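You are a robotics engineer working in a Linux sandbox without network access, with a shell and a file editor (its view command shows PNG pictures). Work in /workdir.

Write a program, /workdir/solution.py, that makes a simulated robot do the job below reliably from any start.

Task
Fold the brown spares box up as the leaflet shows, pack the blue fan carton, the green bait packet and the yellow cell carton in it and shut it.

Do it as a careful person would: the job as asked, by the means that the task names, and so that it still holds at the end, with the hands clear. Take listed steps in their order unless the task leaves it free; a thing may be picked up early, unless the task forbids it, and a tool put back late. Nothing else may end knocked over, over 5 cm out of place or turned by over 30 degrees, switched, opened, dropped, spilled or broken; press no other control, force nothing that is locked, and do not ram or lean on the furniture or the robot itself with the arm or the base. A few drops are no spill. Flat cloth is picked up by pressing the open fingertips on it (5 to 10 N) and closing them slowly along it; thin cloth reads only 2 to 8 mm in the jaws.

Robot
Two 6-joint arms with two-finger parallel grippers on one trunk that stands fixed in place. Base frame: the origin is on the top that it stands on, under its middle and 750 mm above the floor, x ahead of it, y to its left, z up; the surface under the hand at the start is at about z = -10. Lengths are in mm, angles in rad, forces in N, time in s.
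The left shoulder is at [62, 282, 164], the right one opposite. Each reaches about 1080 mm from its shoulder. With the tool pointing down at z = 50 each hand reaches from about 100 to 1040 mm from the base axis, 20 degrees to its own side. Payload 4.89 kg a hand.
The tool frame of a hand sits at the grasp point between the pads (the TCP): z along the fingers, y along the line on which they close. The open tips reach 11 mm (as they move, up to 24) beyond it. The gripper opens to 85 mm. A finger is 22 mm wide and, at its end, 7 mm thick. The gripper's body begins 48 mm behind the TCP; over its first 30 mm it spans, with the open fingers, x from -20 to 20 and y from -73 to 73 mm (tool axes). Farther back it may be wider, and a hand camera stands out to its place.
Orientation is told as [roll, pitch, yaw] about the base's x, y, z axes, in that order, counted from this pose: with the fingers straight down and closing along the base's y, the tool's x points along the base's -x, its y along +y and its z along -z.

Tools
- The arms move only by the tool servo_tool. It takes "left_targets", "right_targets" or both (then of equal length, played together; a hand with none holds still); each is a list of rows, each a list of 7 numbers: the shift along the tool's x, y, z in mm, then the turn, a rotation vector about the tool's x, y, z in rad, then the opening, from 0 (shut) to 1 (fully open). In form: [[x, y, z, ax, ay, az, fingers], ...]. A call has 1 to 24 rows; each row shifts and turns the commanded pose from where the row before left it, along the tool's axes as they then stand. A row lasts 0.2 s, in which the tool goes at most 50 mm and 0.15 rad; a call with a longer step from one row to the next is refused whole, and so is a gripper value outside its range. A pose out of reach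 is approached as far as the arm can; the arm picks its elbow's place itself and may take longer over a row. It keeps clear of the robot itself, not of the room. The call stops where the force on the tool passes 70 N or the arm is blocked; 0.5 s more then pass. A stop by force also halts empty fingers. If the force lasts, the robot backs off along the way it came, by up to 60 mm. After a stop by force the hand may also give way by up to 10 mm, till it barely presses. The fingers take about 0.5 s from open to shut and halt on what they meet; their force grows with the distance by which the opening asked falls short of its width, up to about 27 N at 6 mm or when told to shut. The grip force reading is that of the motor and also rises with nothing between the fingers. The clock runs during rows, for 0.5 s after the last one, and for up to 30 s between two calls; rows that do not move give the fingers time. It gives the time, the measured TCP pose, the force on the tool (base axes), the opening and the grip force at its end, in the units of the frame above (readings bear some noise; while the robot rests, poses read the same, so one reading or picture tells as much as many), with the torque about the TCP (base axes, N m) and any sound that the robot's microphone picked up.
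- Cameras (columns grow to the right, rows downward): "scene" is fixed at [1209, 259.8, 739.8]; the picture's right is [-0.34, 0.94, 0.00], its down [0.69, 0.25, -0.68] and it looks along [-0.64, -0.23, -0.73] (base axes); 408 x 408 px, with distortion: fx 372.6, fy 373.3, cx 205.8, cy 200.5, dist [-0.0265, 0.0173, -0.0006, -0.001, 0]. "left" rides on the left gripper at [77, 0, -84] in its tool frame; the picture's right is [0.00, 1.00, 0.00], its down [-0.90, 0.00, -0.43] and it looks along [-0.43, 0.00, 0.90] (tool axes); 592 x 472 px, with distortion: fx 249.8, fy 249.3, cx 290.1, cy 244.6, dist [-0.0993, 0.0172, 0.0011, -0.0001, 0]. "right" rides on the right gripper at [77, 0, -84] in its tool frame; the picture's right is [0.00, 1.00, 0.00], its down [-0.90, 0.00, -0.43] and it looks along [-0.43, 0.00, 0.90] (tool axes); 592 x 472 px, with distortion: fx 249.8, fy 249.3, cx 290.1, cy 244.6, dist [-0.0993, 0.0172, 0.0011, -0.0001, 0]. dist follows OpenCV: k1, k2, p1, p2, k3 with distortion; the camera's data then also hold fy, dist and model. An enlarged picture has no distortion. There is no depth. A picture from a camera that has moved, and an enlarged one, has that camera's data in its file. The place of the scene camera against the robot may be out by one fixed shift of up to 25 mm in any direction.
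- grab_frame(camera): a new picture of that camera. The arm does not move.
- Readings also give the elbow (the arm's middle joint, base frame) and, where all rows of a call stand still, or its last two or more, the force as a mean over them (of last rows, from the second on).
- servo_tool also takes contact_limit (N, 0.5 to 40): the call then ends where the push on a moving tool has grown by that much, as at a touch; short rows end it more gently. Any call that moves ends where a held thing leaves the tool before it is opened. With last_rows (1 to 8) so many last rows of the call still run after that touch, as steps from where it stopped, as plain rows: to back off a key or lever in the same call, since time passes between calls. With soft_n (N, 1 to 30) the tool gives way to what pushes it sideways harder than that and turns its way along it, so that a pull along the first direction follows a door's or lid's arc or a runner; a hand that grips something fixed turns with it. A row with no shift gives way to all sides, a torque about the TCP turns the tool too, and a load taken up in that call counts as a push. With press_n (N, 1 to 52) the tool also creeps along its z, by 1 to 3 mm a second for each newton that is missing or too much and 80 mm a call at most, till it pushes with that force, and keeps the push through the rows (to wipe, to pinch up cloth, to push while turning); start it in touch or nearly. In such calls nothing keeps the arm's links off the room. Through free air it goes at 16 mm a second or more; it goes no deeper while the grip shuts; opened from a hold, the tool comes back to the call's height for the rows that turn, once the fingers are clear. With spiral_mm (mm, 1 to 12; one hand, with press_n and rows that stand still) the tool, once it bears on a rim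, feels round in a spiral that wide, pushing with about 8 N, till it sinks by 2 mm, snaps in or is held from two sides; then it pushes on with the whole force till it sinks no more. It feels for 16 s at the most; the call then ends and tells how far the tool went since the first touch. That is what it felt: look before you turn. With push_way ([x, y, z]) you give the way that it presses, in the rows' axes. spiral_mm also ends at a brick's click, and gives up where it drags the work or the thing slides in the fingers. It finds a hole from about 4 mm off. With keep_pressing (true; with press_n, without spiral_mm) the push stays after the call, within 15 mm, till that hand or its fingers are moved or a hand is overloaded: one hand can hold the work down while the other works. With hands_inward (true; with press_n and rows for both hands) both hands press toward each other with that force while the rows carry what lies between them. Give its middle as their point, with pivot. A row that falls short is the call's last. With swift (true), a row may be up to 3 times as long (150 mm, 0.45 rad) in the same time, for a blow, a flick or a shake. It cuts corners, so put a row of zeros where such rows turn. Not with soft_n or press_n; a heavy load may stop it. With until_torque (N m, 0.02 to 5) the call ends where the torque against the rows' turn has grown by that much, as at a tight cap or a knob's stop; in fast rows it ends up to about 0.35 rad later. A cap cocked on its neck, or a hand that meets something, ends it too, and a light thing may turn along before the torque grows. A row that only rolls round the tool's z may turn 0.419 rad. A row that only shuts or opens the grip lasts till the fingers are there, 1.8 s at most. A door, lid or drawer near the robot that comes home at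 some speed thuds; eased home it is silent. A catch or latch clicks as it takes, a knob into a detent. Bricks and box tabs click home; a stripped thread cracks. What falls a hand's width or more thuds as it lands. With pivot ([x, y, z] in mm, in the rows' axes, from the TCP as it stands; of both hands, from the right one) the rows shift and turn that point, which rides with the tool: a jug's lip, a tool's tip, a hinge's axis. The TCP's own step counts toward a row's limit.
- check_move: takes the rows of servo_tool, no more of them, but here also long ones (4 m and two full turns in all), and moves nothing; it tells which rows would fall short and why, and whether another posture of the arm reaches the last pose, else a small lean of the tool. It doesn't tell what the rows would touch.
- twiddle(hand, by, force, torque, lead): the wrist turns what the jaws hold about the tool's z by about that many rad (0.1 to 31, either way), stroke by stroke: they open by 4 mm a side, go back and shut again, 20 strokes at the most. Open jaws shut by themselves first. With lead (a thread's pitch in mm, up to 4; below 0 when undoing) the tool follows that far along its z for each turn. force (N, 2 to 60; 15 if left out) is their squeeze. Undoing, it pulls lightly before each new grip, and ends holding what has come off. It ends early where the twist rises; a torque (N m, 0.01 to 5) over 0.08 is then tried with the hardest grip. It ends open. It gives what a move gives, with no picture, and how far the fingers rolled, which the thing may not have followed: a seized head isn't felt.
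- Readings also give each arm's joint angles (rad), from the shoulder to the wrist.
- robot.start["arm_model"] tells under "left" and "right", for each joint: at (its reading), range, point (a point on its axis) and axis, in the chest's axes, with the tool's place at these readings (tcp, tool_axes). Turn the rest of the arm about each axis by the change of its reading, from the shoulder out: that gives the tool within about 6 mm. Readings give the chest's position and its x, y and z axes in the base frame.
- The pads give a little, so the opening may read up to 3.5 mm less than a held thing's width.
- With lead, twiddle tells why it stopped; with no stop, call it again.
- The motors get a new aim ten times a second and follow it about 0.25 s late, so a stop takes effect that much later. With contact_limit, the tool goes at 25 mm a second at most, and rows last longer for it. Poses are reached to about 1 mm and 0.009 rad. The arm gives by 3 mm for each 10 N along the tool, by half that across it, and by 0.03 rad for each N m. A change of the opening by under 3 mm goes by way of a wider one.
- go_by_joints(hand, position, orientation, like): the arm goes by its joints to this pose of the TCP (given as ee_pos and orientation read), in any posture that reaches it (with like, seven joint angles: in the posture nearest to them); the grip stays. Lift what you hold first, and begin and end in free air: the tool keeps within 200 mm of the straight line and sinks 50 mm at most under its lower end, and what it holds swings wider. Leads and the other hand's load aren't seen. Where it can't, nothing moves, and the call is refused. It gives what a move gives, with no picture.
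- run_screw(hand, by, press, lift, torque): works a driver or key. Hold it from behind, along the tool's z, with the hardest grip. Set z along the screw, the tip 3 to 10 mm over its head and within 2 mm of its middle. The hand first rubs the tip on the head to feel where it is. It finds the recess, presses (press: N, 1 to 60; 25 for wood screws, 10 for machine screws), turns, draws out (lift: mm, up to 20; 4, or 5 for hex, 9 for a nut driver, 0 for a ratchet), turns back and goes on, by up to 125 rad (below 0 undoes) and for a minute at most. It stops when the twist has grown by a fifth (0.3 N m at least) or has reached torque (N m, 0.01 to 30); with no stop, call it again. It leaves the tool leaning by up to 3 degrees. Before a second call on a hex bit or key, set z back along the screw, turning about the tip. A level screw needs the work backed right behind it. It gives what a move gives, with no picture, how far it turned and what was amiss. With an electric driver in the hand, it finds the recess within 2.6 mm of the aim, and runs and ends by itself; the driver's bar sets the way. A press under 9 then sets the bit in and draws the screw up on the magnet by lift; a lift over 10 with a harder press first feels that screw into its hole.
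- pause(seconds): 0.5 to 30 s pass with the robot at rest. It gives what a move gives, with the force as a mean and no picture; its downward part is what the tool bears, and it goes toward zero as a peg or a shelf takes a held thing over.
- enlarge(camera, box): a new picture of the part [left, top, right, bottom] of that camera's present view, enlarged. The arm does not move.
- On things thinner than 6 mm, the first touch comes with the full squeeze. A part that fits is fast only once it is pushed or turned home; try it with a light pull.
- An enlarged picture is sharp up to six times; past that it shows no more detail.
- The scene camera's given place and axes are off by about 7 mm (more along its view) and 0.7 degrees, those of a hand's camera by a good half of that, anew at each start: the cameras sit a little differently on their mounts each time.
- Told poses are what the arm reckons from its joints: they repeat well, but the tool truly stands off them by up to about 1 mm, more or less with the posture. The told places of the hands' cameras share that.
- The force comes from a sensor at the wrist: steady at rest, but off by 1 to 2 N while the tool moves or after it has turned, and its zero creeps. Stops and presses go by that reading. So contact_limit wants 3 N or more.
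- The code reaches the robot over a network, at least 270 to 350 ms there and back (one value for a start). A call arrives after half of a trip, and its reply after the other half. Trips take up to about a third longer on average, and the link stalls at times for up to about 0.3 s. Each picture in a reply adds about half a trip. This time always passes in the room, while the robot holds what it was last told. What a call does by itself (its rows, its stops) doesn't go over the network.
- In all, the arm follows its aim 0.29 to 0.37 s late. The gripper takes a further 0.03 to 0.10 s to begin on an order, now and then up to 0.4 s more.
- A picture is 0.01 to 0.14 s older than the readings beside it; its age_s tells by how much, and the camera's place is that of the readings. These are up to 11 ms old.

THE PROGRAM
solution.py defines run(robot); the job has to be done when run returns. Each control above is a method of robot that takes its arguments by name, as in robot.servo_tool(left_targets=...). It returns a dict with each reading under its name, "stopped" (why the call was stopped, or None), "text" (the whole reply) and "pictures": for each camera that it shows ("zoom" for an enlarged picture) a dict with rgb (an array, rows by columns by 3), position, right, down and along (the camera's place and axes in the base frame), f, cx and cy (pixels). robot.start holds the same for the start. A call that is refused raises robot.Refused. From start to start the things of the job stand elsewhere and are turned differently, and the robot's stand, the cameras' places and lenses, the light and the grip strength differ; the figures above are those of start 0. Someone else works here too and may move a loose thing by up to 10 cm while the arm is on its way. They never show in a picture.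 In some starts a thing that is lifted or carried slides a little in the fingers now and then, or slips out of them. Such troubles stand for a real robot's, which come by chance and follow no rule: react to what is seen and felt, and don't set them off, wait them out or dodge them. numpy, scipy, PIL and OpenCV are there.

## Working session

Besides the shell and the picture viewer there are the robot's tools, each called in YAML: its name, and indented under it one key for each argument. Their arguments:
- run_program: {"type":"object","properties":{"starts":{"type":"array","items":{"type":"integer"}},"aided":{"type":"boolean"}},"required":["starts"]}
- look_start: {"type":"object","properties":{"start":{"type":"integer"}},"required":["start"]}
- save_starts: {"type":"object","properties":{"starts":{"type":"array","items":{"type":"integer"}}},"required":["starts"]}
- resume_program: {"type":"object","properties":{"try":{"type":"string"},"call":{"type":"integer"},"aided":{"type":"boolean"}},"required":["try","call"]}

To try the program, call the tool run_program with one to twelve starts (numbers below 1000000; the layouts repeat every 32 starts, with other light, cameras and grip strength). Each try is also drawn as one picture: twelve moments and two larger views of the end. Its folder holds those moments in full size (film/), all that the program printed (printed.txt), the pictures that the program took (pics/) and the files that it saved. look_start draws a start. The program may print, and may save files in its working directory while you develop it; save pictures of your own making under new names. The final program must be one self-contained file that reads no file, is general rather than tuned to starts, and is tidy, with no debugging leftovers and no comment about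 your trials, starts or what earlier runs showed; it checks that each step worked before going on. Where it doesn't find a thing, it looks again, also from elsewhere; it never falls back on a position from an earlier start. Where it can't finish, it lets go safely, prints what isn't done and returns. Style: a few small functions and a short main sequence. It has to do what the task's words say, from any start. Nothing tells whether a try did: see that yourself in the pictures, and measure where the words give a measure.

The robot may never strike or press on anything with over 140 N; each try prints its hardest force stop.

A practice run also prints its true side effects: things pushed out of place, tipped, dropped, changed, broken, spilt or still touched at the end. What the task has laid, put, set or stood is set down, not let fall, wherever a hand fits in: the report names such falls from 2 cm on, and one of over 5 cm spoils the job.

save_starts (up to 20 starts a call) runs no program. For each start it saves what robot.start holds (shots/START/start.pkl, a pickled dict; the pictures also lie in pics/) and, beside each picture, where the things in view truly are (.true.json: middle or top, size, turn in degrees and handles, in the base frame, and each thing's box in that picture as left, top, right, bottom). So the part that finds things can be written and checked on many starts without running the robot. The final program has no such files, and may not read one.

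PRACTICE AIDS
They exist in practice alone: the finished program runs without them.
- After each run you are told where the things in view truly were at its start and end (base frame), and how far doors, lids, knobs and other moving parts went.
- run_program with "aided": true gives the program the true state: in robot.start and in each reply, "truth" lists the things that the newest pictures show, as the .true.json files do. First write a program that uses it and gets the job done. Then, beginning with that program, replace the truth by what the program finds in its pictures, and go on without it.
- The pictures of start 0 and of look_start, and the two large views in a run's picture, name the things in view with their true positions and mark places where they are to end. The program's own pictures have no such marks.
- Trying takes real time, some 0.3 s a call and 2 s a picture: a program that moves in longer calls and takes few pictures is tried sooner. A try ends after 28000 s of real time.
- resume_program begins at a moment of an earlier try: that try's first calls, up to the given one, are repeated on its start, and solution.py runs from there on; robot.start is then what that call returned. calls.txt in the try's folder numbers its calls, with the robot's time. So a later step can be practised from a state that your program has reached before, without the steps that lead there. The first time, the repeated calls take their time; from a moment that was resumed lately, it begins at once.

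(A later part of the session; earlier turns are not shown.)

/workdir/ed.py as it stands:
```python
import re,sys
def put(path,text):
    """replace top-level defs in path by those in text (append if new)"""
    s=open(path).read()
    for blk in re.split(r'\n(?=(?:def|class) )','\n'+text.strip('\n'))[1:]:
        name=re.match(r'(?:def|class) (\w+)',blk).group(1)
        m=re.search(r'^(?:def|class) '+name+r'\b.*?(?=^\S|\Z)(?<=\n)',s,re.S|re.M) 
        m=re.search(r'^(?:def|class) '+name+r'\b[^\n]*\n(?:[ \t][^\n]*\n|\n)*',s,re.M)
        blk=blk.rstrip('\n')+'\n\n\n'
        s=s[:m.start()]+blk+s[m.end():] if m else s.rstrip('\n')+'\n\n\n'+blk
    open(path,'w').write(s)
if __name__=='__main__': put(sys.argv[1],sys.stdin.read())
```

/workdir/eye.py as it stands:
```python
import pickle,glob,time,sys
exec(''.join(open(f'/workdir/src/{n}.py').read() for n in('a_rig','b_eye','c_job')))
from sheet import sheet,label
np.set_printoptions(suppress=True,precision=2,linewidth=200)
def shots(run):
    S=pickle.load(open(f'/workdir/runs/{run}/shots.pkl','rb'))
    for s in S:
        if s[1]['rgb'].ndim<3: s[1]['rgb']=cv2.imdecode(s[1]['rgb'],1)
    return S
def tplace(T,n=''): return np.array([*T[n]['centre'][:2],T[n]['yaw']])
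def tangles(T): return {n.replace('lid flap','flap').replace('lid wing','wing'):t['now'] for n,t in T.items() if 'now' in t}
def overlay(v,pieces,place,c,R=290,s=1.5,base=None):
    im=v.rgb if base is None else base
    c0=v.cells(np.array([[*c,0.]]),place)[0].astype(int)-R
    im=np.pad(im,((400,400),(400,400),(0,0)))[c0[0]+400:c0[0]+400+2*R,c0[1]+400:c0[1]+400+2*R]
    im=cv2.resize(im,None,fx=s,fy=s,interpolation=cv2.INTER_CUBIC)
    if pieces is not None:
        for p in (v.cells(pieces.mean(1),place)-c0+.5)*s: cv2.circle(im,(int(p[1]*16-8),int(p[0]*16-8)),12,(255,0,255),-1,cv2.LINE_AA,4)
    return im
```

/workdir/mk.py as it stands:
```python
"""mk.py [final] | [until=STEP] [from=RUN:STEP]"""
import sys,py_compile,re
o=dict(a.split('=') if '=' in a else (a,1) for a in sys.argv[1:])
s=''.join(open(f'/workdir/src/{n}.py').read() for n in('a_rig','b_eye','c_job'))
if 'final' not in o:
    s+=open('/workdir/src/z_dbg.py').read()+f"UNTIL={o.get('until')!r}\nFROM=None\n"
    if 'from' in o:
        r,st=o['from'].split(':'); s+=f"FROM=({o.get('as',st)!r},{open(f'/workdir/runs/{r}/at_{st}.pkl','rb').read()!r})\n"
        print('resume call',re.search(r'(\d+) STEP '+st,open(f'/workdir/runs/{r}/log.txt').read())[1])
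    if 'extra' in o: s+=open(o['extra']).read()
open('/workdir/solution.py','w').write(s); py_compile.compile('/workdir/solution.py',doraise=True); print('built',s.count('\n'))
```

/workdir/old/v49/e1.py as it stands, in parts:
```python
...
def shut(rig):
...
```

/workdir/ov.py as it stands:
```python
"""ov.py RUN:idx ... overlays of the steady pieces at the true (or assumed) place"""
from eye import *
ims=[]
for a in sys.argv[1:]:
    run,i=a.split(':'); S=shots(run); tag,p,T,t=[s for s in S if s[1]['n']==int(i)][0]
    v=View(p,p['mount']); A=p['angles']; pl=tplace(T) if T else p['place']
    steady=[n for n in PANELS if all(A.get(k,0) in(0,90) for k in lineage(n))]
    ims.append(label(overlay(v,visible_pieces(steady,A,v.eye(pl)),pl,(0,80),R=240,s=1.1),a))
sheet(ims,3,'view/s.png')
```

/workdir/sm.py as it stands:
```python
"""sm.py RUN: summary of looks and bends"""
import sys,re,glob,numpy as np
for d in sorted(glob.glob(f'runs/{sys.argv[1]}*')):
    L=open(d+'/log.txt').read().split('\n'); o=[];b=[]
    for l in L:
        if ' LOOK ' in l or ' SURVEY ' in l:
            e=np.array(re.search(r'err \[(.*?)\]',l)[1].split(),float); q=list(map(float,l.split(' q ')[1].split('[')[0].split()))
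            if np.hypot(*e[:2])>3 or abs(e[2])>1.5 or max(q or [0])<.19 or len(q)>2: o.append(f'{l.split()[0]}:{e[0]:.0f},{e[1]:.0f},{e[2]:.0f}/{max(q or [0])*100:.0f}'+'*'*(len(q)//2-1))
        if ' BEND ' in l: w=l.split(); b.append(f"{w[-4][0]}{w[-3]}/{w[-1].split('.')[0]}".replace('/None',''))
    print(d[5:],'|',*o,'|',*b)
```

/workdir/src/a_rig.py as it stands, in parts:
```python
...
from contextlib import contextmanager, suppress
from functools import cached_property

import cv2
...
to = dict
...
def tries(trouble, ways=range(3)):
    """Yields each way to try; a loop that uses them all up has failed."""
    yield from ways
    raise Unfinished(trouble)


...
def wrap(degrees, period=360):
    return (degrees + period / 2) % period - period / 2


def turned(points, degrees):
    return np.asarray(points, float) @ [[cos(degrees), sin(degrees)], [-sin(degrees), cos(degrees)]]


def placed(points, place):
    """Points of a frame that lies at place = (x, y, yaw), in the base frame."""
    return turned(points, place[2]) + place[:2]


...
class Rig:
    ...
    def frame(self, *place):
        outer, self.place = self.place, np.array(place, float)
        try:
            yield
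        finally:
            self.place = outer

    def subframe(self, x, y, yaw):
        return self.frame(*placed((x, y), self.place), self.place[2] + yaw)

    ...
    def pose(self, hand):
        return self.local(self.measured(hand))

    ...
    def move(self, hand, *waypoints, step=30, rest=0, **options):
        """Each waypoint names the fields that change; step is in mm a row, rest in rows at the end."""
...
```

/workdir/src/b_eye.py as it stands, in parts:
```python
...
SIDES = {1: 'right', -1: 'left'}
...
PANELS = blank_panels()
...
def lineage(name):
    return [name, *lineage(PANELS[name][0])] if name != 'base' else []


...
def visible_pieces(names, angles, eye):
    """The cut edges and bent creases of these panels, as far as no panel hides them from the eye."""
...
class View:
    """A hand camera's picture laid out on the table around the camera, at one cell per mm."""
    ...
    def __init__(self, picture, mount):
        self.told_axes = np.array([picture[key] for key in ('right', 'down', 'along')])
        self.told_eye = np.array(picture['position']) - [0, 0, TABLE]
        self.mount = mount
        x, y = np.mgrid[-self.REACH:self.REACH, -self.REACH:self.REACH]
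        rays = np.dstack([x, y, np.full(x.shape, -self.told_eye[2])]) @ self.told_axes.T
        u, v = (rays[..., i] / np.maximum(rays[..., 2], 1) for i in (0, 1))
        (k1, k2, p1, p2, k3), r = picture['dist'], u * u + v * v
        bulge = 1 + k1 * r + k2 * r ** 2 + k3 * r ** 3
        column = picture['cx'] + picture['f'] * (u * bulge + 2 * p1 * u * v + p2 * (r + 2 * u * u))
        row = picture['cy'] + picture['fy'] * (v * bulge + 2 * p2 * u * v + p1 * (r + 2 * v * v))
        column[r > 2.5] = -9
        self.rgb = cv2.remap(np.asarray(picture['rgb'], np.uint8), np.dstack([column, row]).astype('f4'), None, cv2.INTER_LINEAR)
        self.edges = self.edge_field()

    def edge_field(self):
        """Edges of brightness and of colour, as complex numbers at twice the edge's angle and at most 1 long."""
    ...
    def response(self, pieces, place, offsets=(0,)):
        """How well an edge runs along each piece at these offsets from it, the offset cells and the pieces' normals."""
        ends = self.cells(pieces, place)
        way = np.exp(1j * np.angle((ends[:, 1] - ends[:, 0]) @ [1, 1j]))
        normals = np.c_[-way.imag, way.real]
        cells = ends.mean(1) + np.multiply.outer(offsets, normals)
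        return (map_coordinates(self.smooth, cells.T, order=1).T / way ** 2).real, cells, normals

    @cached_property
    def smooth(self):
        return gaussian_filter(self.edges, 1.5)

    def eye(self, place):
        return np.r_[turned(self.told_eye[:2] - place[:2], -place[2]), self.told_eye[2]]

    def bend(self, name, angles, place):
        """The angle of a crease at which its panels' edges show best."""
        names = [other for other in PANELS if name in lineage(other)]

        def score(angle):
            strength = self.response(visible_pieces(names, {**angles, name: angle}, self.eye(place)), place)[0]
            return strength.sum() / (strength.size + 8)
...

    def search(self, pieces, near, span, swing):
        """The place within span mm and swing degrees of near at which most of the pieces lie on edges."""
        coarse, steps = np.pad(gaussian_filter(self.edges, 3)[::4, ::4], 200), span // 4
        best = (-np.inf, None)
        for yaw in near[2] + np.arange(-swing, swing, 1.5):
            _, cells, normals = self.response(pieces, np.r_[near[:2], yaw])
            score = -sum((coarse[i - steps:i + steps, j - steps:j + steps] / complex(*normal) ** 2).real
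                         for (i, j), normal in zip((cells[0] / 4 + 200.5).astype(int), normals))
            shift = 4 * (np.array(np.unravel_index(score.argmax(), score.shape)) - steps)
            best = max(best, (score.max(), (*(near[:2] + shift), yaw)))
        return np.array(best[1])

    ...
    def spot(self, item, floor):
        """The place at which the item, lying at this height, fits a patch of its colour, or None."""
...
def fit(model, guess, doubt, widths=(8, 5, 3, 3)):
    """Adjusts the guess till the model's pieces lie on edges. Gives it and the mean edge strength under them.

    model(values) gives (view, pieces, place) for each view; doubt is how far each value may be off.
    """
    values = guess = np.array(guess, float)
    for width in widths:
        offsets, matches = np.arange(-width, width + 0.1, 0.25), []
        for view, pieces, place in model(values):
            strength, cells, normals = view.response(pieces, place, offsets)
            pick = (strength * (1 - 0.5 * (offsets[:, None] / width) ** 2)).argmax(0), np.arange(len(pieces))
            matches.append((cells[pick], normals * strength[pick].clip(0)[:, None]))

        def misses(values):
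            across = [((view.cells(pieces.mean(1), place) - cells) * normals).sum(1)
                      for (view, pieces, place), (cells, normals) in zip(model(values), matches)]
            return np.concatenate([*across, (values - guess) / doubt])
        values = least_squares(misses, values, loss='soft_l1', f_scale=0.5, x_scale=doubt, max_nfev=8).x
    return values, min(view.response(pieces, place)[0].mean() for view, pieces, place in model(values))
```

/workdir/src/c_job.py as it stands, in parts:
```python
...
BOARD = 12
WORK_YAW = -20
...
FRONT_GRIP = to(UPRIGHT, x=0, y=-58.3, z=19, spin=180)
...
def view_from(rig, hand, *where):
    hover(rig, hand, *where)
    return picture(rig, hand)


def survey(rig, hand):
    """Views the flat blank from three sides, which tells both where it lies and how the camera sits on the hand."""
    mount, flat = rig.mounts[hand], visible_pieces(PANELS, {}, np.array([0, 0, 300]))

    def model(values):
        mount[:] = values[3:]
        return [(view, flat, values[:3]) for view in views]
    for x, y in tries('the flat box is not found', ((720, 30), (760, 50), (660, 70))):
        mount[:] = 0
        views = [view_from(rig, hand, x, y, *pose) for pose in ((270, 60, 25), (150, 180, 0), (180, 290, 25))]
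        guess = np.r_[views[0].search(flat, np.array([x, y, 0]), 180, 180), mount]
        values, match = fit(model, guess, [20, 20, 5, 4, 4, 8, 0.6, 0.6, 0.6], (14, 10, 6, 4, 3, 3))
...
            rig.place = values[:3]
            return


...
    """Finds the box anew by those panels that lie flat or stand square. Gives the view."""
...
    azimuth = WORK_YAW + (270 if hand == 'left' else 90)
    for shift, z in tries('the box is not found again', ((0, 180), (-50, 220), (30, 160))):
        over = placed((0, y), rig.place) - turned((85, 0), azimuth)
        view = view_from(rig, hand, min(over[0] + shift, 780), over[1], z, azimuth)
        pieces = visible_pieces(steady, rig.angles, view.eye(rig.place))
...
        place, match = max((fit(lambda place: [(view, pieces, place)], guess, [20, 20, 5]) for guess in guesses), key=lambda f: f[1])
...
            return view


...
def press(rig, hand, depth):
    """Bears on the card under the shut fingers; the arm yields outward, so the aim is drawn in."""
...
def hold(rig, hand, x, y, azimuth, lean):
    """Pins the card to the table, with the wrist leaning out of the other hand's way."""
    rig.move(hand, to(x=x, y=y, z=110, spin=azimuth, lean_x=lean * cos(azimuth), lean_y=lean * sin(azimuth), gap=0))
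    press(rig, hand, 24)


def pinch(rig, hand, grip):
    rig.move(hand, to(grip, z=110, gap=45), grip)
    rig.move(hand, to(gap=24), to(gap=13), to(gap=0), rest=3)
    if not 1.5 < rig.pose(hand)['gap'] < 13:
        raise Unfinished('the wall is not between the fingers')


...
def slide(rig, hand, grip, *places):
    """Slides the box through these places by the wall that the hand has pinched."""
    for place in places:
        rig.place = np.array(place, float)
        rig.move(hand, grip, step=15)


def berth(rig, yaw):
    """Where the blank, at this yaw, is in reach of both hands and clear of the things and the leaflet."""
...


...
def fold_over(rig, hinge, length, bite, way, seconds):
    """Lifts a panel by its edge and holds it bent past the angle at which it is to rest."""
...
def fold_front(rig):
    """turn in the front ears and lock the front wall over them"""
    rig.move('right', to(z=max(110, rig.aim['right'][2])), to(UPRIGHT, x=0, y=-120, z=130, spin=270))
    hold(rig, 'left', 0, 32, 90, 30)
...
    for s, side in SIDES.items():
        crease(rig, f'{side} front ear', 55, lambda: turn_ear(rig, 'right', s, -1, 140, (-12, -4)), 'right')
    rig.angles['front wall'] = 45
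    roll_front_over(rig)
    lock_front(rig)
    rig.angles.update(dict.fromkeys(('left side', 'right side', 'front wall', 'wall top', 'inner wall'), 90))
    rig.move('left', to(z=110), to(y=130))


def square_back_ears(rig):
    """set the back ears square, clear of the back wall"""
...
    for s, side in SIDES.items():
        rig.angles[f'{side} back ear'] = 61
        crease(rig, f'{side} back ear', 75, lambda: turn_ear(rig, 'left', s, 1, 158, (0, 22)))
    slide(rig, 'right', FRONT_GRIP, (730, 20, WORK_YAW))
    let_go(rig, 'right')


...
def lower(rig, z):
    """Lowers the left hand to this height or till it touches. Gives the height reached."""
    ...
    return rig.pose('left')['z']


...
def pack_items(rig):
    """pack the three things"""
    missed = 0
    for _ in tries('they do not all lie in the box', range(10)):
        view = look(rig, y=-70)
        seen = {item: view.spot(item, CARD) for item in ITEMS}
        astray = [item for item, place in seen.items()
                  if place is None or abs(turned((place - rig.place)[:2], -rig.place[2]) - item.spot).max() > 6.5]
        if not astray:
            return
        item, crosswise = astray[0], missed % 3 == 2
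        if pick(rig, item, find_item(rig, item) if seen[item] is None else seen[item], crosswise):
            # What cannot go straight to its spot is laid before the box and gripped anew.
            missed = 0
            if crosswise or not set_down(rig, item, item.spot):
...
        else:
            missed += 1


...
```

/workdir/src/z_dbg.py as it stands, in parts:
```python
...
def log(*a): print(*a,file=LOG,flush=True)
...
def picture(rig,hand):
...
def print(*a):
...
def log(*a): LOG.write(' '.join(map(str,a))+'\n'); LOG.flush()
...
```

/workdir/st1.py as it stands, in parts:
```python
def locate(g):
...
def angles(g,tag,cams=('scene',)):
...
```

View /workdir/view/s.png

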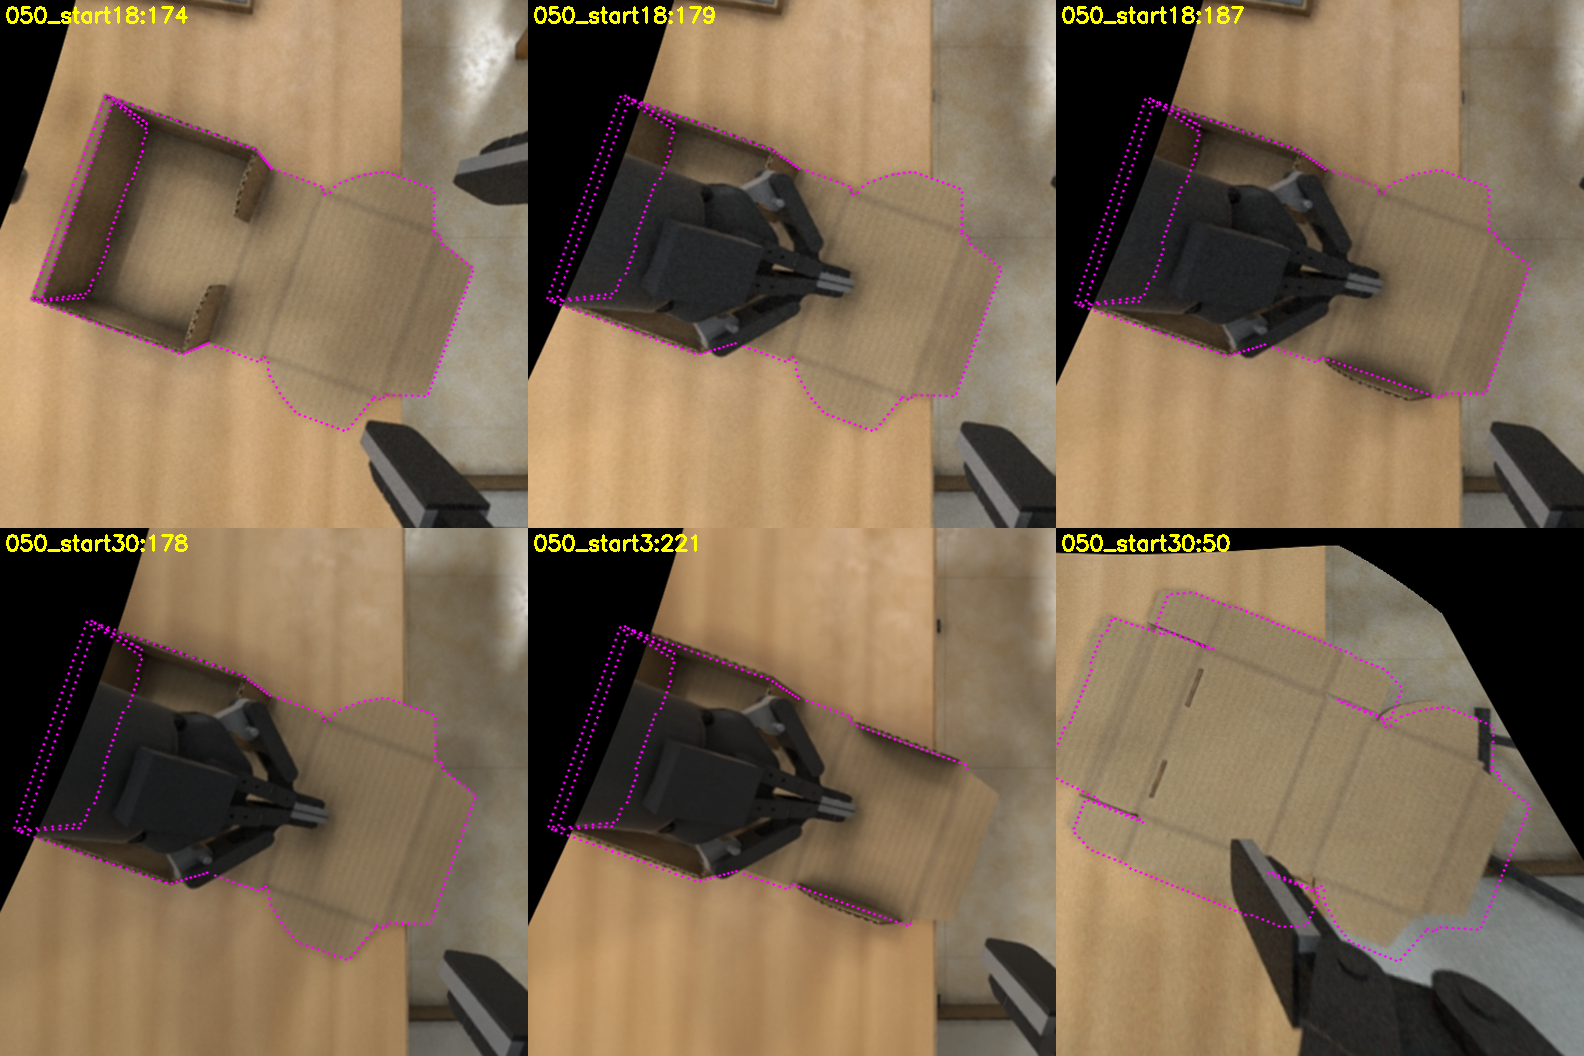

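```bash
cd /workdir && python - <<'E'
s=open('src/b_eye.py').read()
s=s.replace("        self.edges = self.edge_field()\n","        self.edges = self.edge_field() * cv2.erode(self.rgb.any(2).astype('u1'), np.ones((21, 21)))\n")
s=s.replace("    return values, min(view.response(pieces, place)[0].mean() for view, pieces, place in model(values))","    return values, min(view.match(pieces, place) for view, pieces, place in model(values))")
s=s.replace('''        names = [other for other in PANELS if name in lineage(other)]

        def score(angle):
            strength = self.response(visible_pieces(names, {**angles, name: angle}, self.eye(place)), place)[0]
            return strength.sum() / (strength.size + 8)
        return max(range(-41 if 'ear' in name else 1, 131, 2), key=score)''','''        names = [other for other in PANELS if name in lineage(other)]
        return max(range(-41 if 'ear' in name else 1, 131, 2),
                   key=lambda angle: self.match(visible_pieces(names, {**angles, name: angle}, self.eye(place)), place))''')
s=s.replace('''    @cached_property
    def smooth(self):
        return gaussian_filter(self.edges, 1.5)
''','''    def match(self, pieces, place):
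        """The mean edge strength under those pieces that are in the picture."""
        strength = self.response(pieces, place)[0]
        return strength.sum() / (np.count_nonzero(strength) + 8)
''')
s=s.replace("np.ones((21, 21)))\n","np.ones((21, 21)))\n        self.smooth = gaussian_filter(self.edges, 1.5)\n")
open('src/b_eye.py','w').write(s)
s=open('src/a_rig.py').read().replace("from functools import cached_property\n","");open('src/a_rig.py','w').write(s)
E
cat > t7.py <<'E'
from eye import *
def one(run):
    out=[]; L=open(f'runs/{run}/log.txt').read()
    steps=[(int(n),s) for n,s in re.findall(r'(\d+) STEP (\w+)',L)]; B=dict(re.findall(r'(\d+) BEND ([a-z ]+) ',L))
    for tag,p,T,t in shots(run):
        if tag!='look': continue
        st=[s for n,s in steps if n<=p['n']][-1]
        v=View(p,p['mount']); A=p['angles']; tp=tplace(T) if T['']['time']==t else np.r_[T['inside']['top'][:2]-turned((0,1.7),T['inside']['yaw']),T['inside']['yaw']]
        steady=[n for n in PANELS if all(A.get(k,0) in(0,90) for k in lineage(n))]
        P=visible_pieces(steady,A,v.eye(tp)); m=lambda x:[(v,P,x)]
        x,q=fit(m,tp+[2,-2,.7],[20,20,5]); x2,q2=fit(m,v.search(P,tp+[30,-50,5],120,24),[20,20,5]); q3=fit(m,v.search(P,tp+[0,0,60],120,24),[20,20,5])[1]
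        b=B.get(str(p['n']))
        out.append((st+' '+(b or ''),x-tp,q,abs(x2-tp).max() if q2>q else 0,q3,(v.bend(b,A,x),round(tangles(T)[b])) if b else None))
    return out
if __name__=='__main__':
    from multiprocessing import Pool
    O=sum(Pool(2).map(one,[d[5:] for d in glob.glob(f'runs/{sys.argv[1]}*')]),[])
    for tag in dict.fromkeys(o[0] for o in O):
        o=[o for o in O if o[0]==tag]; E=np.array([k[1] for k in o])
        print(tag,abs(E).max(0).round(1),f'q{min(k[2] for k in o):.2f} srch{max(k[3] for k in o):.0f} false{max(k[4] for k in o):.2f}',*['%d/%d'%k[5] for k in o if k[5] and 'lid' in tag])
E
time python t7.py 050
```

```text
lay_out  [1.7 1.7 0.5] q0.24 srch2 false0.11
fold_first_side  [1.8 1.8 0.5] q0.25 srch2 false0.09
turn_blank right side [1.5 1.8 0.6] q0.24 srch2 false0.09
turn_blank  [2.3 2.2 0.5] q0.33 srch2 false0.10
fold_second_side  [1.4 2.4 0.6] q0.23 srch2 false0.08
fold_second_side left side [0.6 3.  0.2] q0.18 srch3 false0.09
fold_second_side right back ear [1.5 1.8 0.4] q0.18 srch2 false0.09
fold_front left back ear [1.7 2.1 0.4] q0.18 srch1 false0.08
fold_front  [0.9 1.5 0.5] q0.26 srch1 false0.09
fold_front right front ear [1.5 1.8 0.5] q0.25 srch2 false0.09
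fold_front left front ear [1.3 1.5 0.5] q0.24 srch2 false0.09
square_back_ears  [1.3 2.  1. ] q0.28 srch2 false0.10
square_back_ears right back ear [3.2 1.8 0.7] q0.22 srch2 false0.09
square_back_ears left back ear [2.3 2.2 0.7] q0.23 srch0 false0.08
fold_lid_edges  [2.1 1.5 0.9] q0.22 srch2 false0.10
fold_lid_edges right wing [2.3 1.2 1.1] q0.19 srch1 false0.11 115/97 113/98 115/98 95/97 97/98 95/97 97/99
fold_lid_edges left wing [2.4 1.4 1. ] q0.19 srch3 false0.11 99/97 109/98 107/98 101/98 107/98 101/97 101/97
fold_lid_edges flap [4.2 6.7 1.7] q0.18 srch18 false0.15 71/54 69/54 39/0 33/0 31/0 59/54 39/0
raise_back_wall  [2.1 1.2 0.9] q0.20 srch3 false0.11
pack_items  [3.8 1.4 0.7] q0.23 srch0 false0.16
shut_lid  [3.1 0.9 0.6] q0.23 srch0 false0.10
shut_lid lid [1.3 2.  0.6] q0.24 srch0 false0.13 87/92 99/92 89/92 93/55 119/54
turn_blank left side [2.1 1.3 0.3] q0.26 srch2 false0.09
fold_second_side right side [1.1 2.4 0.5] q0.22 srch2 false0.09
real	1m7.462s
user	1m54.499s
sys	0m1.585s
```

```bash
cd /workdir && sed -n '/STEP pack_items/,/STEP shut/p' runs/050_start11/log.txt | grep -v 'None' | cut -c1-120 | sed 's/  */ /g'; sed -n '/roll_front/,/STEP square/p' runs/050_start30/log.txt | cut -c1-120
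```

```text
218 STEP pack_items 676 1034
220 hover l(733.6 146.9 178.9) g85 F4
221 LOOK 30 [727.6 132.6 -19.9] err [1.6 0.6 0.1] q 0.29 0.29
221 SPOT blu [407.9 52. -18.7] err [-8.1 -2. ] box [-273. -184.9]
221 SPOT gre [383.6 -32.5 -15.4] err [-8.4 -5.5] box [-267. -272.5]
223 hover l(407.8 52.7 68.8) g85 F5
224 SPOT blu [416.9 53.7 -18.5] err [ 0.9 -0.3] box [-265.1 -180.2]
225 hover l(417.1 54.9 69.4) g85 F5
226 SPOT blu [416.7 53.6 -18.6] err [ 0.7 -0.4] box [-265.3 -180.4]
227 pick l(-0.3 0.1 52.3) g64 F5
 ! 228 ['stopped in row 16 (left hand): the force on the tool changed by as much as was asked; the commanded pose now l
228 lower l(-265.7 -180.6 11.9) g64 F1
229 pick l(-265.8 -180.3 19.7) g53 F1 blu=(417,54,16,161,0)
230 pick l(-265.6 -180.4 61.4) g53 F1 blu=(417,54,58,161,0)
231 set_down l(-32.8 -15.6 61.8) g53 F1 blu=(692,130,58,160,0)
232 SPOT blu [691.5 125.5 159.3] err [-0.5 -3.5] box [-31.6 -19. ]
233 set_down l(-34.1 -12.8 61.2) g53 F1 blu=(692,133,58,160,0)
234 lower l(-34.5 -12.6 6.8) g53 F0 blu=(691,133,3,160,0)
235 set_down l(-34.2 -12.5 8.3) g58 F0
236 set_down l(-33.9 -13.2 70.9) g58 F0
238 hover l(732.8 146.5 179.9) g84 F8
239 LOOK 34 [729.8 131.5 -20.2] err [ 3.8 -0.5 -0.2] q 0.29 0.29
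239 SPOT blu [692.5 133.1 158.9] err [1.5 0.1] box [-35.5 -11.4]
239 SPOT gre [383.7 -32.3 164.2] err [-8.3 -5.3] box [-268.2 -273.4]
240 hover l(383.2 -31.6 69.6) g84 F4
241 SPOT gre [393.5 -27.6 164.7] err [ 1.5 -0.6] box [-260.5 -265.5]
242 hover l(393.6 -26.9 69.8) g84 F4
243 SPOT gre [393.5 -27.5 164. ] err [ 1.5 -0.5] box [-260.7 -265.4]
244 pick l(0.2 -0.4 52.7) g66 F4
 ! 245 ['stopped in row 16 (left hand): the force on the tool changed by as much as was asked; the commanded pose now l
245 lower l(-260.1 -265.1 11.9) g66 F2
246 pick l(-260.2 -265.3 19.7) g55 F0 gre=(392,-27,15,164,0)
247 pick l(-260.8 -265.1 62.4) g55 F1 gre=(392,-27,58,164,0)
248 set_down l(27.7 26.8 61.9) g55 F4 gre=(765,148,57,69,0)
249 SPOT gre [764.8 143.5 68.8] err [-0.2 -4.5] box [28.7 23.3]
250 set_down l(27.0 30.3 63.1) g55 F4 gre=(766,152,58,69,0)
251 lower l(27.1 30.1 7.1) g55 F1 gre=(766,152,3,69,0)
252 set_down l(27.2 30.0 9.5) g60 F0
253 set_down l(26.7 29.9 71.8) g60 F1
255 hover l(734.7 146.0 180.2) g83 F8
256 LOOK 38 [728.1 132. -20. ] err [ 2.1 0. -0. ] q 0.28 0.28
256 SPOT blu [692.7 132.9 71.6] err [ 1.7 -0.1] box [-33.6 -11.3]
256 SPOT gre [767.2 151.2 69. ] err [ 1.2 -0.8] box [30.2 31.4]
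258 hover l(399.5 1.4 279.8) g83 F3
259 SPOT yel [ 370. -109.2 167.9] err [ 1. -0.2] box [-254. -349.2]
261 hover l(368.9 -108.7 69.4) g83 F4
262 SPOT yel [ 369.6 -109.1 -12.5] err [ 0.6 -0.1] box [-254.4 -349.2]
263 pick l(-0.8 0.3 52.9) g56 F4
 ! 264 ['stopped in row 17 (left hand): the force on the tool changed by as much as was asked; the commanded pose now l
264 lower l(-254.7 -349.3 12.0) g56 F1
265 pick l(-255.1 -349.4 19.4) g46 F2 yel=(369,-109,19,167,0)
266 pick l(-255.1 -348.2 61.2) g46 F1 yel=(369,-108,60,167,0)
 ! 267 ['stopped in row 11 (left hand): the held thing left the tool; the commanded pose is now the measured one']
268 set_down l(35.9 -20.1 59.8) g36 F4 yel=(478,-50,0,140,0)
270 hover l(731.9 146.2 179.7) g85 F5
271 LOOK 41 [729.1 131.6 -20.2] err [ 3.1 -0.4 -0.2] q 0.28 0.28
271 SPOT blu [692.7 133. 69. ] err [ 1.7 -0. ] box [-34.6 -11.3]
271 SPOT gre [767.1 151.5 68.9] err [ 1.1 -0.5] box [28.8 31.8]
271 SPOT yel [479. -50.2 146.3] err [ 1. -0.2] box [-171.9 -257.1]
272 hover l(479.3 -51.1 70.0) g85 F1
273 SPOT yel [474.9 -46.9 138.5] err [-3.1 3.1] box [-176.8 -255.4]
274 hover l(474.3 -47.1 69.9) g85 F2
275 SPOT yel [475.4 -45.8 138.1] err [-2.6 4.2] box [-176.8 -254.2]
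276 pick l(-0.4 -0.4 52.2) g56 F1 yel=(546,-72,0,138,0)
277 lower l(-176.2 -254.4 0.2) g56 F1
278 pick l(-176.1 -254.3 6.8) g36 F1
279 pick l(-176.6 -254.1 60.1) g36 F1
280 hover l(734.6 145.7 180.2) g85 F7
281 LOOK 44 [727.9 132.3 -19.9] err [1.9 0.3 0.1] q 0.29 0.29
281 SPOT blu [692.4 133.1 159.1] err [1.4 0.1] box [-33.7 -11.4]
281 SPOT gre [767. 151.3 68.5] err [ 1. -0.7] box [30.3 31.2]
281 SPOT yel [547.4 -73.4 142.9] err [ 1.4 -1.4] box [ -99.5 -254.9]
282 hover l(547.8 -73.9 70.8) g85 F0
283 SPOT yel [543.2 -69.6 137.6] err [-2.8 2.4] box [-104.7 -252.7]
284 hover l(543.8 -69.5 70.5) g85 F0
285 SPOT yel [543.4 -68.7 138.1] err [-2.6 3.3] box [-104.8 -251.8]
286 pick l(0.1 0.1 51.9) g56 F0
287 lower l(-104.7 -252.2 -0.0) g56 F1
288 pick l(-104.7 -252.3 6.5) g46 F1 yel=(547,-72,4,138,0)
289 pick l(-104.6 -252.4 60.8) g46 F1 yel=(547,-72,58,138,0)
290 set_down l(37.1 -19.7 61.4) g46 F2 yel=(755,97,58,70,0)
291 SPOT yel [754.8 92.9 71.2] err [ 0.8 -4.1] box [ 38.7 -27.9]
292 set_down l(35.3 -12.5 61.1) g46 F3 yel=(755,104,58,70,0)
293 lower l(35.6 -12.3 5.8) g46 F0 gre=(766,152,1,70,0) yel=(756,104,3,70,0)
294 set_down l(35.6 -12.3 6.7) g50 F0 box=(728,131,-20,0)
295 set_down l(35.0 -12.3 70.3) g50 F1
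297 hover l(733.9 146.4 179.6) g84 F8
298 LOOK 48 [726.1 132.3 -19.4] err [-1.9 1.3 0.6] q 0.27 0.27
298 SPOT blu [692.1 133.2 68.8] err [1.1 0.2] box [-32.4 -10.5]
298 SPOT gre [767.9 150.4 68.7] err [ 0.9 -0.6] box [33.3 30.9]
298 SPOT yel [757.4 103.8 71.7] err [ 0.4 -0.2] box [ 38.9 -16.5]
298 STEP shut_lid 864 1246
129 roll_front_over r(110.1 -0.3 1.9) g0 F2
132 roll_front_over r(-20.0 0.1 47.7) g0 F9 iw=8 wt=94 fw=79 lfe=90 rfe=92 rs=89
133 lock_front r(0.6 -41.8 47.1) g0 F6 wt=96
134 lock_front r(-0.0 -43.9 47.7) g18 F10 iw=10 fw=74 rfe=89
135 lock_front r(-0.2 -57.3 47.0) g48 F7
136 lock_front r(-0.0 -58.4 40.7) g49 F5
137 lock_front r(0.2 -45.8 40.2) g33 F3 iw=7 wt=91 fw=89
138 lock_front r(-0.1 -45.4 33.9) g34 F4 iw=12 wt=98
139 lock_front r(-0.0 -45.5 28.9) g32 F6 iw=24 fw=91
  ! 140 ['stopped in row 2 (right hand): the held thing left the tool; the commanded pose is now the measured one']
141 lock_front r(0.3 -49.9 23.1) g28 F5 iw=45 fw=88
142 lock_front r(0.1 -58.1 21.0) g9 F5 iw=109 wt=71 fw=90 bw=2
143 lock_front r(-0.1 -58.7 23.2) g30 F1 iw=100 wt=79
144 lock_front r(-0.2 -58.9 59.3) g0 F1
  ! 145 ['heard: click, click']
145 lock_front r(0.3 -58.6 47.8) g0 F20 iw=93 wt=86
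146 lock_front r(0.0 -59.3 71.9) g0 F1
147 fold_front l(-4.3 130.8 108.7) g0 F5 bw=0 box=(724,125,-22,0)
147 STEP square_back_ears 475 680
```

```bash
cd /workdir && python ed.py src/c_job.py <<'E'
def look(rig, hand='left', y=0):
    """Finds the box anew, wherever it has been pushed. Gives the view."""
    for x, z in tries('the box is not found again', ((0, 180), (-50, 220), (-20, 160))):
        view = view_box(rig, hand, x, y, z)
        pieces = steady_pieces(rig, view)
        guesses = rig.place, view.search(pieces, rig.place, 120, 24)
        place, match = max((view.locate(pieces, guess) for guess in guesses), key=lambda found: found[1])
        if match > 0.15:
            rig.place = place
            return view


def crease(rig, name, least, fold, hand='left', y=0):
    """Folds a panel of the held box till it is seen to stay bent by at least so many degrees."""
    attempts = tries(f'the {name} does not stay folded')
    while rig.angles.get(name, 0) < least:
        next(attempts)
        rig.angles[name] = least - 1
        fold()
        view = view_box(rig, hand, 0, y, 180)
        if name != 'flap':
            rig.place = view.locate(steady_pieces(rig, view), rig.place)[0]
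        rig.angles[name] = view.bend(name, rig.angles, rig.place)


def drag_to_berth(rig):
    for _ in tries('the flat box does not slide', range(6)):
        goal = berth(rig, rig.place[2])
        x, y = 1.15 * (goal - rig.place)[:2]
        if np.hypot(x, y) < 17:
            return
        with rig.subframe(0, 20, -rig.place[2]):
            rig.move('left', to(x=0, y=0, z=80, spin=0, lean_x=-10, lean_y=0, gap=0))
            press(rig, 'left', 8)
            rig.move('left', to(x=0.6 * max(x, 0), y=0.3 * y), to(x=x, y=y), step=10, rest=1)
        rig.place = goal
        look(rig)


def fold_lid_edges(rig):
    """fold the lid's wings and flap"""
    look(rig, y=110)
    hold(rig, 'right', 0, 135, 270, 30)
    way = (18, 29), (0, 29), (-12, 28), (-24, 22), (-32, 14), (-36, 12)
    for s, side in SIDES.items():
        crease(rig, f'{side} wing', 75, lambda: fold_over(rig, (77 * s, 178, 90 - 90 * s), 37, 6.5, way, 8), y=175)
    # The flap is bent less: its spring against the front wall is what keeps the lid shut.
    crease(rig, 'flap', 35, lambda: fold_over(rig, (0, 219.8, 90), 36.2, 6.5, ((18, 27), (0, 27), (-6, 27)), 0.5), y=290)
    rig.move('right', to(z=110))


def pick(rig, item, place, crosswise):
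    """Lifts the item by its ends, or crosswise, once two looks agree on its place. Tells whether it is held."""
    width, period = item.size[not crosswise], 90 if item.size[0] == item.size[1] else 180
    for _ in tries(f'the {item.name} does not lie still', range(12)):
        view = view_from(rig, 'left', *place[:2], 70, (place[2] - 35) % period + 35 + 90 * crosswise, 0)
        before, place = place, view.spot(item, BOARD)
        if place is None:
            return False
        if np.linalg.norm((place - before)[:2]) < 2 and abs(wrap(place[2] - before[2], period)) < 4:
            break
    with rig.frame(*place):
        rig.move('left', to(x=0, y=0, z=52, gap=width + 10), rest=2)
    floor = lower(rig, 0)
    better = view.spot(item, floor)
    with rig.frame(*(place if better is None else better)):
        rig.move('left', to(x=0, y=0, z=floor + 5))
    rig.move('left', to(gap=width - 10), rest=3)
    rig.move('left', to(z=60))
    return rig.pose('left')['gap'] > width - 6


def set_down(rig, x, y):
    """Sets the held item down here unless something is in the way. Tells whether the hand is empty."""
    rig.move('left', to(x=x, y=y, spin=90))
    asked = rig.aim['left'][6]
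    if rig.pose('left')['gap'] < asked + 4:
        return True
    height = lower(rig, 3)
    if height < 19:
        rig.move('left', to(z=height + 0.5, gap=asked + 14), rest=4)
    rig.move('left', to(z=60), step=15)
    return height < 19
E
python - <<'E'
s=open('/workdir/src/c_job.py').read()
s=s.replace('''def look(rig''','''def view_box(rig, hand, x, y, z):
    """A view straight down on this point of the box, as far as the arm reaches."""
    azimuth = WORK_YAW + (270 if hand == 'left' else 90)
    x, y = placed((x, y), rig.place) - turned((85, 0), azimuth)
    return view_from(rig, hand, min(x, 755), y, z, azimuth)


def steady_pieces(rig, view):
    """The edges in view of those panels that lie flat or stand square."""
    steady = [name for name in PANELS if all(rig.angles.get(link, 0) in (0, 90) for link in lineage(name))]
    return visible_pieces(steady, rig.angles, view.eye(rig.place))


def look(rig''')
s=s.replace("set_down(rig, item, item.spot)","set_down(rig, *item.spot)").replace("set_down(rig, item, (0, -125))","set_down(rig, 0, -125)")
s=s.replace("((720, 30), (760, 50), (660, 70))","((720, 30), (740, 0), (670, 60))")
s=s.replace('''    pinch(rig, 'right', FRONT_GRIP)
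    slide(rig, 'right', FRONT_GRIP, (730, 130, WORK_YAW))''','''    look(rig, 'right')
    pinch(rig, 'right', FRONT_GRIP)
    slide(rig, 'right', FRONT_GRIP, (730, 130, WORK_YAW))''')
open('/workdir/src/c_job.py','w').write(s)
s=open('/workdir/src/b_eye.py').read()
s=s.replace('''    def search(self''','''    def locate(self, pieces, guess):
        return fit(lambda place: [(self, pieces, place)], guess, [20, 20, 5])

    def search(self''')
open('/workdir/src/b_eye.py','w').write(s)
E
python mk.py
```

```text
built 870
```

run_program:
  starts: [3,4,8,18,30,10,12,31,45,19]
  aided: true

```text
start 3: the program ran to its end; ended at 1044 s after 322 calls; force stops 0; side effects: none; picture: runs/051_start3/film.png
truly, at the start (base frame, mm): brown spares box middle [811.0, 56.0, -8.0], turned -172.0 degrees; blue fan carton middle [309.0, 42.0, 11.0], turned -141.0 degrees; brown spares box inside top [811.0, 54.0, -7.0], turned -172.0 degrees; green bait packet middle [366.0, -21.0, 11.0], turned -137.0 degrees; yellow cell carton middle [424.0, -83.0, 12.0], turned -134.0 degrees; box leaflet middle [782.0, -357.0, 123.0], turned -168.0 degrees; brown spares box right lid wing middle [742.0, -121.0, -8.0], turned to 0.0 degrees (shut 90.0, open 0.0); brown spares box right front ear middle [695.0, 127.0, -8.0], turned to -0.0 degrees (shut 90.0, open 0.0); brown spares box right back ear middle [720.0, -42.0, -8.0], turned to 0.0 degrees (shut 90.0, open 0.0); brown spares box lid flap middle [845.0, -179.0, -8.0], turned to 0.0 degrees (shut 90.0, open 0.0); brown spares box inner wall middle [791.0, 190.0, -8.0], turned to 0.0 degrees (shut 90.0, open 0.0); brown spares box lid middle [834.0, -105.0, -8.0], turned to -0.0 degrees (shut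 90.0, open 0.0); brown spares box right side middle [708.0, 41.0, -8.0], turned to -0.0 degrees (shut 90.0, open 0.0); brown spares box wall top middle [795.0, 165.0, -8.0], turned to -0.0 degrees (shut 90.0, open 0.0); brown spares box front wall middle [799.0, 140.0, -8.0], turned to -0.0 degrees (shut 90.0, open 0.0); brown spares box back wall middle [823.0, -27.0, -8.0], turned to -0.0 degrees (shut 90.0, open 0.0)
truly, at the end (base frame, mm): brown spares box middle [732.0, 127.0, -8.0], turned -20.0 degrees; blue fan carton middle [695.0, 125.0, 2.0], turned -110.0 degrees; brown spares box inside top [732.0, 128.0, -7.0], turned -20.0 degrees; green bait packet middle [767.0, 145.0, 2.0], turned -110.0 degrees; yellow cell carton middle [759.0, 98.0, 3.0], turned -110.0 degrees; brown spares box wall top middle [712.0, 72.0, 37.0], turned to 84.3 degrees (shut 90.0, open 0.0); brown spares box back wall middle [753.0, 186.0, 14.0], turned to 87.2 degrees (shut 90.0, open 0.0); brown spares box lid middle [734.0, 133.0, 37.0], turned to 92.3 degrees (shut 90.0, open 0.0); brown spares box lid flap middle [715.0, 79.0, 19.0], turned to 85.7 degrees (shut 90.0, open 0.0); brown spares box front wall middle [711.0, 69.0, 14.0], turned to 89.4 degrees (shut 90.0, open 0.0); brown spares box left back ear middle [699.0, 201.0, 14.0], turned to 89.3 degrees (shut 90.0, open 0.0); brown spares box inner wall middle [713.0, 75.0, 15.0], turned to 96.2 degrees (shut 90.0, open 0.0); brown spares box right back ear middle [805.0, 163.0, 14.0], turned to 89.3 degrees (shut 90.0, open 0.0); brown spares box left lid wing middle [663.0, 156.0, 21.0], turned to 97.7 degrees (shut 90.0, open 0.0); brown spares box right lid wing middle [803.0, 106.0, 21.0], turned to 99.3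 degrees (shut 90.0, open 0.0); brown spares box left side middle [655.0, 154.0, 14.0], turned to 89.1 degrees (shut 90.0, open 0.0)
truly, parts that move: brown spares box right lid wing turns from 90 (shut) to 0 (open) degrees: 0 at the start, 0 to 167.7 on the way, 99.3 at the end; brown spares box right front ear turns from 90 (shut) to 0 (open) degrees: -0 at the start, -41.7 to 135.3 on the way, 89.6 at the end; brown spares box right back ear turns from 90 (shut) to 0 (open) degrees: 0 at the start, -41.7 to 155.5 on the way, 89.3 at the end; brown spares box lid flap turns from 90 (shut) to 0 (open) degrees: 0 at the start, -0.2 to 105.7 on the way, 85.7 at the end; brown spares box inner wall turns from 90 (shut) to 0 (open) degrees: 0 at the start, -1.4 to 110.3 on the way, 96.2 at the end; brown spares box lid turns from 90 (shut) to 0 (open) degrees: -0 at the start, -0.5 to 92.4 on the way, 92.3 at the end; brown spares box right side turns from 90 (shut) to 0 (open) degrees: -0 at the start, -0 to 149.9 on the way, 89.1 at the end; brown spares box wall top turns from 90 (shut) to 0 (open) degrees: -0 at the start, -0 to 97.9 on the way, 84.3 at the end
322 The box is folded, packed and shut.

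start 4: the program ran to its end; ended at 586 s after 173 calls; force stops 0; side effects: none; picture: runs/051_start4/film.png
truly, at the start (base frame, mm): brown spares box middle [792.0, 39.0, -8.0], turned 38.0 degrees; blue fan carton middle [444.0, 2.0, 11.0], turned 86.0 degrees; brown spares box inside top [791.0, 41.0, -7.0], turned 38.0 degrees; green bait packet middle [359.0, 4.0, 11.0], turned 89.0 degrees; yellow cell carton middle [274.0, 5.0, 12.0], turned 92.0 degrees; box leaflet middle [646.0, -302.0, 123.0], turned 162.0 degrees; brown spares box left front ear middle [764.0, -93.0, -8.0], turned to -0.0 degrees (shut 90.0, open 0.0); brown spares box lid flap middle [646.0, 227.0, -8.0], turned to 0.0 degrees (shut 90.0, open 0.0); brown spares box left side middle [710.0, -25.0, -8.0], turned to -0.0 degrees (shut 90.0, open 0.0); brown spares box lid middle [692.0, 168.0, -8.0], turned to -0.0 degrees (shut 90.0, open 0.0); brown spares box left lid wing middle [617.0, 113.0, -8.0], turned to 0.0 degrees (shut 90.0, open 0.0); brown spares box right lid wing middle [764.0, 228.0, -8.0], turned to 0.0 degrees (shut 90.0, open 0.0); brown spares box inner wall middle [876.0, -68.0, -8.0], turned to 0.0 degrees (shut 90.0, open 0.0); brown spares box wall top middle [860.0, -47.0, -8.0], turned to -0.0 degrees (shut 90.0, open 0.0); brown spares box left back ear middle [659.0, 41.0, -8.0], turned to 0.0 degrees (shut 90.0, open 0.0); brown spares box front wall middle [844.0, -27.0, -8.0], turned to -0.0 degrees (shut 90.0, open 0.0)
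truly, at the end (base frame, mm): brown spares box middle [724.0, 129.0, -8.0], turned -21.0 degrees; blue fan carton middle [444.0, 2.0, 11.0], turned 86.0 degrees; brown spares box inside top [724.0, 131.0, -7.0], turned -21.0 degrees; green bait packet middle [359.0, 4.0, 11.0], turned 89.0 degrees; yellow cell carton middle [274.0, 5.0, 12.0], turned 92.0 degrees; brown spares box left lid wing middle [695.0, 318.0, -9.0], turned to 0.1 degrees (shut 90.0, open 0.0); brown spares box left back ear middle [692.0, 217.0, 15.0], turned to 60.7 degrees (shut 90.0, open 0.0); brown spares box left side middle [647.0, 158.0, 14.0], turned to 87.9 degrees (shut 90.0, open 0.0); brown spares box lid middle [781.0, 282.0, -9.0], turned to -0.6 degrees (shut 90.0, open 0.0); brown spares box lid flap middle [807.0, 352.0, -9.0], turned to -0.0 degrees (shut 90.0, open 0.0); brown spares box back wall middle [753.0, 208.0, -8.0], turned to 0.2 degrees (shut 90.0, open 0.0); box leaflet middle [646.0, -302.0, 123.0], turned 162.0 degrees; brown spares box left front ear middle [651.0, 89.0, 15.0], turned to 80.2 degrees (shut 90.0, open 0.0); brown spares box right back ear middle [806.0, 174.0, 16.0], turned to 61.3 degrees (shut 90.0, open 0.0); brown spares box right lid wing middle [870.0, 252.0, -9.0], turned to 0.2 degrees (shut 90.0, open 0.0)
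truly, parts that move: brown spares box left front ear turns from 90 (shut) to 0 (open) degrees: -0 at the start, -54.3 to 137.4 on the way, 80.2 at the end; brown spares box lid flap turns from 90 (shut) to 0 (open) degrees: 0 at the start, 0 to 0 on the way, -0 at the end; brown spares box left side turns from 90 (shut) to 0 (open) degrees: -0 at the start, -0 to 153.2 on the way, 87.9 at the end; brown spares box lid turns from 90 (shut) to 0 (open) degrees: -0 at the start, -0.6 to -0 on the way, -0.6 at the end; brown spares box left lid wing turns from 90 (shut) to 0 (open) degrees: 0 at the start, 0 to 0.1 on the way, 0.1 at the end; brown spares box right lid wing turns from 90 (shut) to 0 (open) degrees: 0 at the start, 0 to 0.2 on the way, 0.2 at the end; brown spares box inner wall turns from 90 (shut) to 0 (open) degrees: 0 at the start, 0 to 0 on the way, 0 at the end; brown spares box wall top turns from 90 (shut) to 0 (open) degrees: -0 at the start, -0.1 to -0 on the way, -0 at the end
132 Could not turn in the front ears and lock the front wall over them: the left front ear does not stay folded.
168 Could not turn in the front ears and lock the front wall over them: the left front ear does not stay folded.
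173 Not done: turn in the front ears and lock the front wall over them; set the back ears square, clear of the back wall; fold the lid's wings and flap; raise the back wall; pack the three things; shut the lid

start 8: the program ran to its end; ended at 225 s after 68 calls; force stops 0; side effects: none; picture: runs/051_start8/film.png
truly, at the start (base frame, mm): brown spares box middle [839.0, -50.0, -8.0], turned 29.0 degrees; blue fan carton middle [384.0, 54.0, 11.0], turned -89.0 degrees; brown spares box inside top [838.0, -49.0, -7.0], turned 29.0 degrees; green bait packet middle [468.0, 60.0, 11.0], turned -86.0 degrees; yellow cell carton middle [553.0, 66.0, 12.0], turned -82.0 degrees; narrow parts board middle [468.0, 60.0, -4.0], turned -86.0 degrees; brown spares box lid flap middle [722.0, 157.0, -8.0], turned to 0.0 degrees (shut 90.0, open 0.0); brown spares box left lid wing middle [676.0, 49.0, -8.0], turned to 0.0 degrees (shut 90.0, open 0.0); box leaflet middle [781.0, -366.0, 123.0], turned -162.0 degrees; brown spares box left side middle [748.0, -101.0, -8.0], turned to -0.0 degrees (shut 90.0, open 0.0); brown spares box left back ear middle [707.0, -28.0, -8.0], turned to 0.0 degrees (shut 90.0, open 0.0); brown spares box lid middle [759.0, 92.0, -8.0], turned to -0.0 degrees (shut 90.0, open 0.0); brown spares box left front ear middle [790.0, -177.0, -8.0], turned to -0.0 degrees (shut 90.0, open 0.0)
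truly, at the end (base frame, mm): brown spares box middle [813.0, 112.0, -8.0], turned 29.0 degrees; blue fan carton middle [384.0, 54.0, 11.0], turned -89.0 degrees; brown spares box inside top [812.0, 114.0, -7.0], turned 29.0 degrees; green bait packet middle [468.0, 60.0, 11.0], turned -86.0 degrees; yellow cell carton middle [553.0, 66.0, 12.0], turned -82.0 degrees; brown spares box right side middle [884.0, 152.0, 14.0], turned to 90.8 degrees (shut 90.0, open 0.0); brown spares box right back ear middle [855.0, 228.0, 14.0], turned to -27.3 degrees (shut 90.0, open 0.0); brown spares box right front ear middle [936.0, 86.0, 14.0], turned to -27.3 degrees (shut 90.0, open 0.0); brown spares box back wall middle [772.0, 186.0, -8.0], turned to 0.0 degrees (shut 90.0, open 0.0); brown spares box front wall middle [854.0, 39.0, -8.0], turned to 0.1 degrees (shut 90.0, open 0.0); brown spares box right lid wing middle [814.0, 303.0, -8.0], turned to 0.0 degrees (shut 90.0, open 0.0); brown spares box wall top middle [867.0, 16.0, -8.0], turned to -0.0 degrees (shut 90.0, open 0.0); brown spares box inner wall middle [879.0, -6.0, -8.0], turned to -0.0 degrees (shut 90.0, open 0.0); brown spares box lid middle [733.0, 255.0, -8.0], turned to -0.0 degrees (shut 90.0, open 0.0); brown spares box left side middle [722.0, 61.0, -8.0], turned to 0.3 degrees (shut 90.0, open 0.0); brown spares box left back ear middle [682.0, 135.0, -8.0], turned to 0.2 degrees (shut 90.0, open 0.0)
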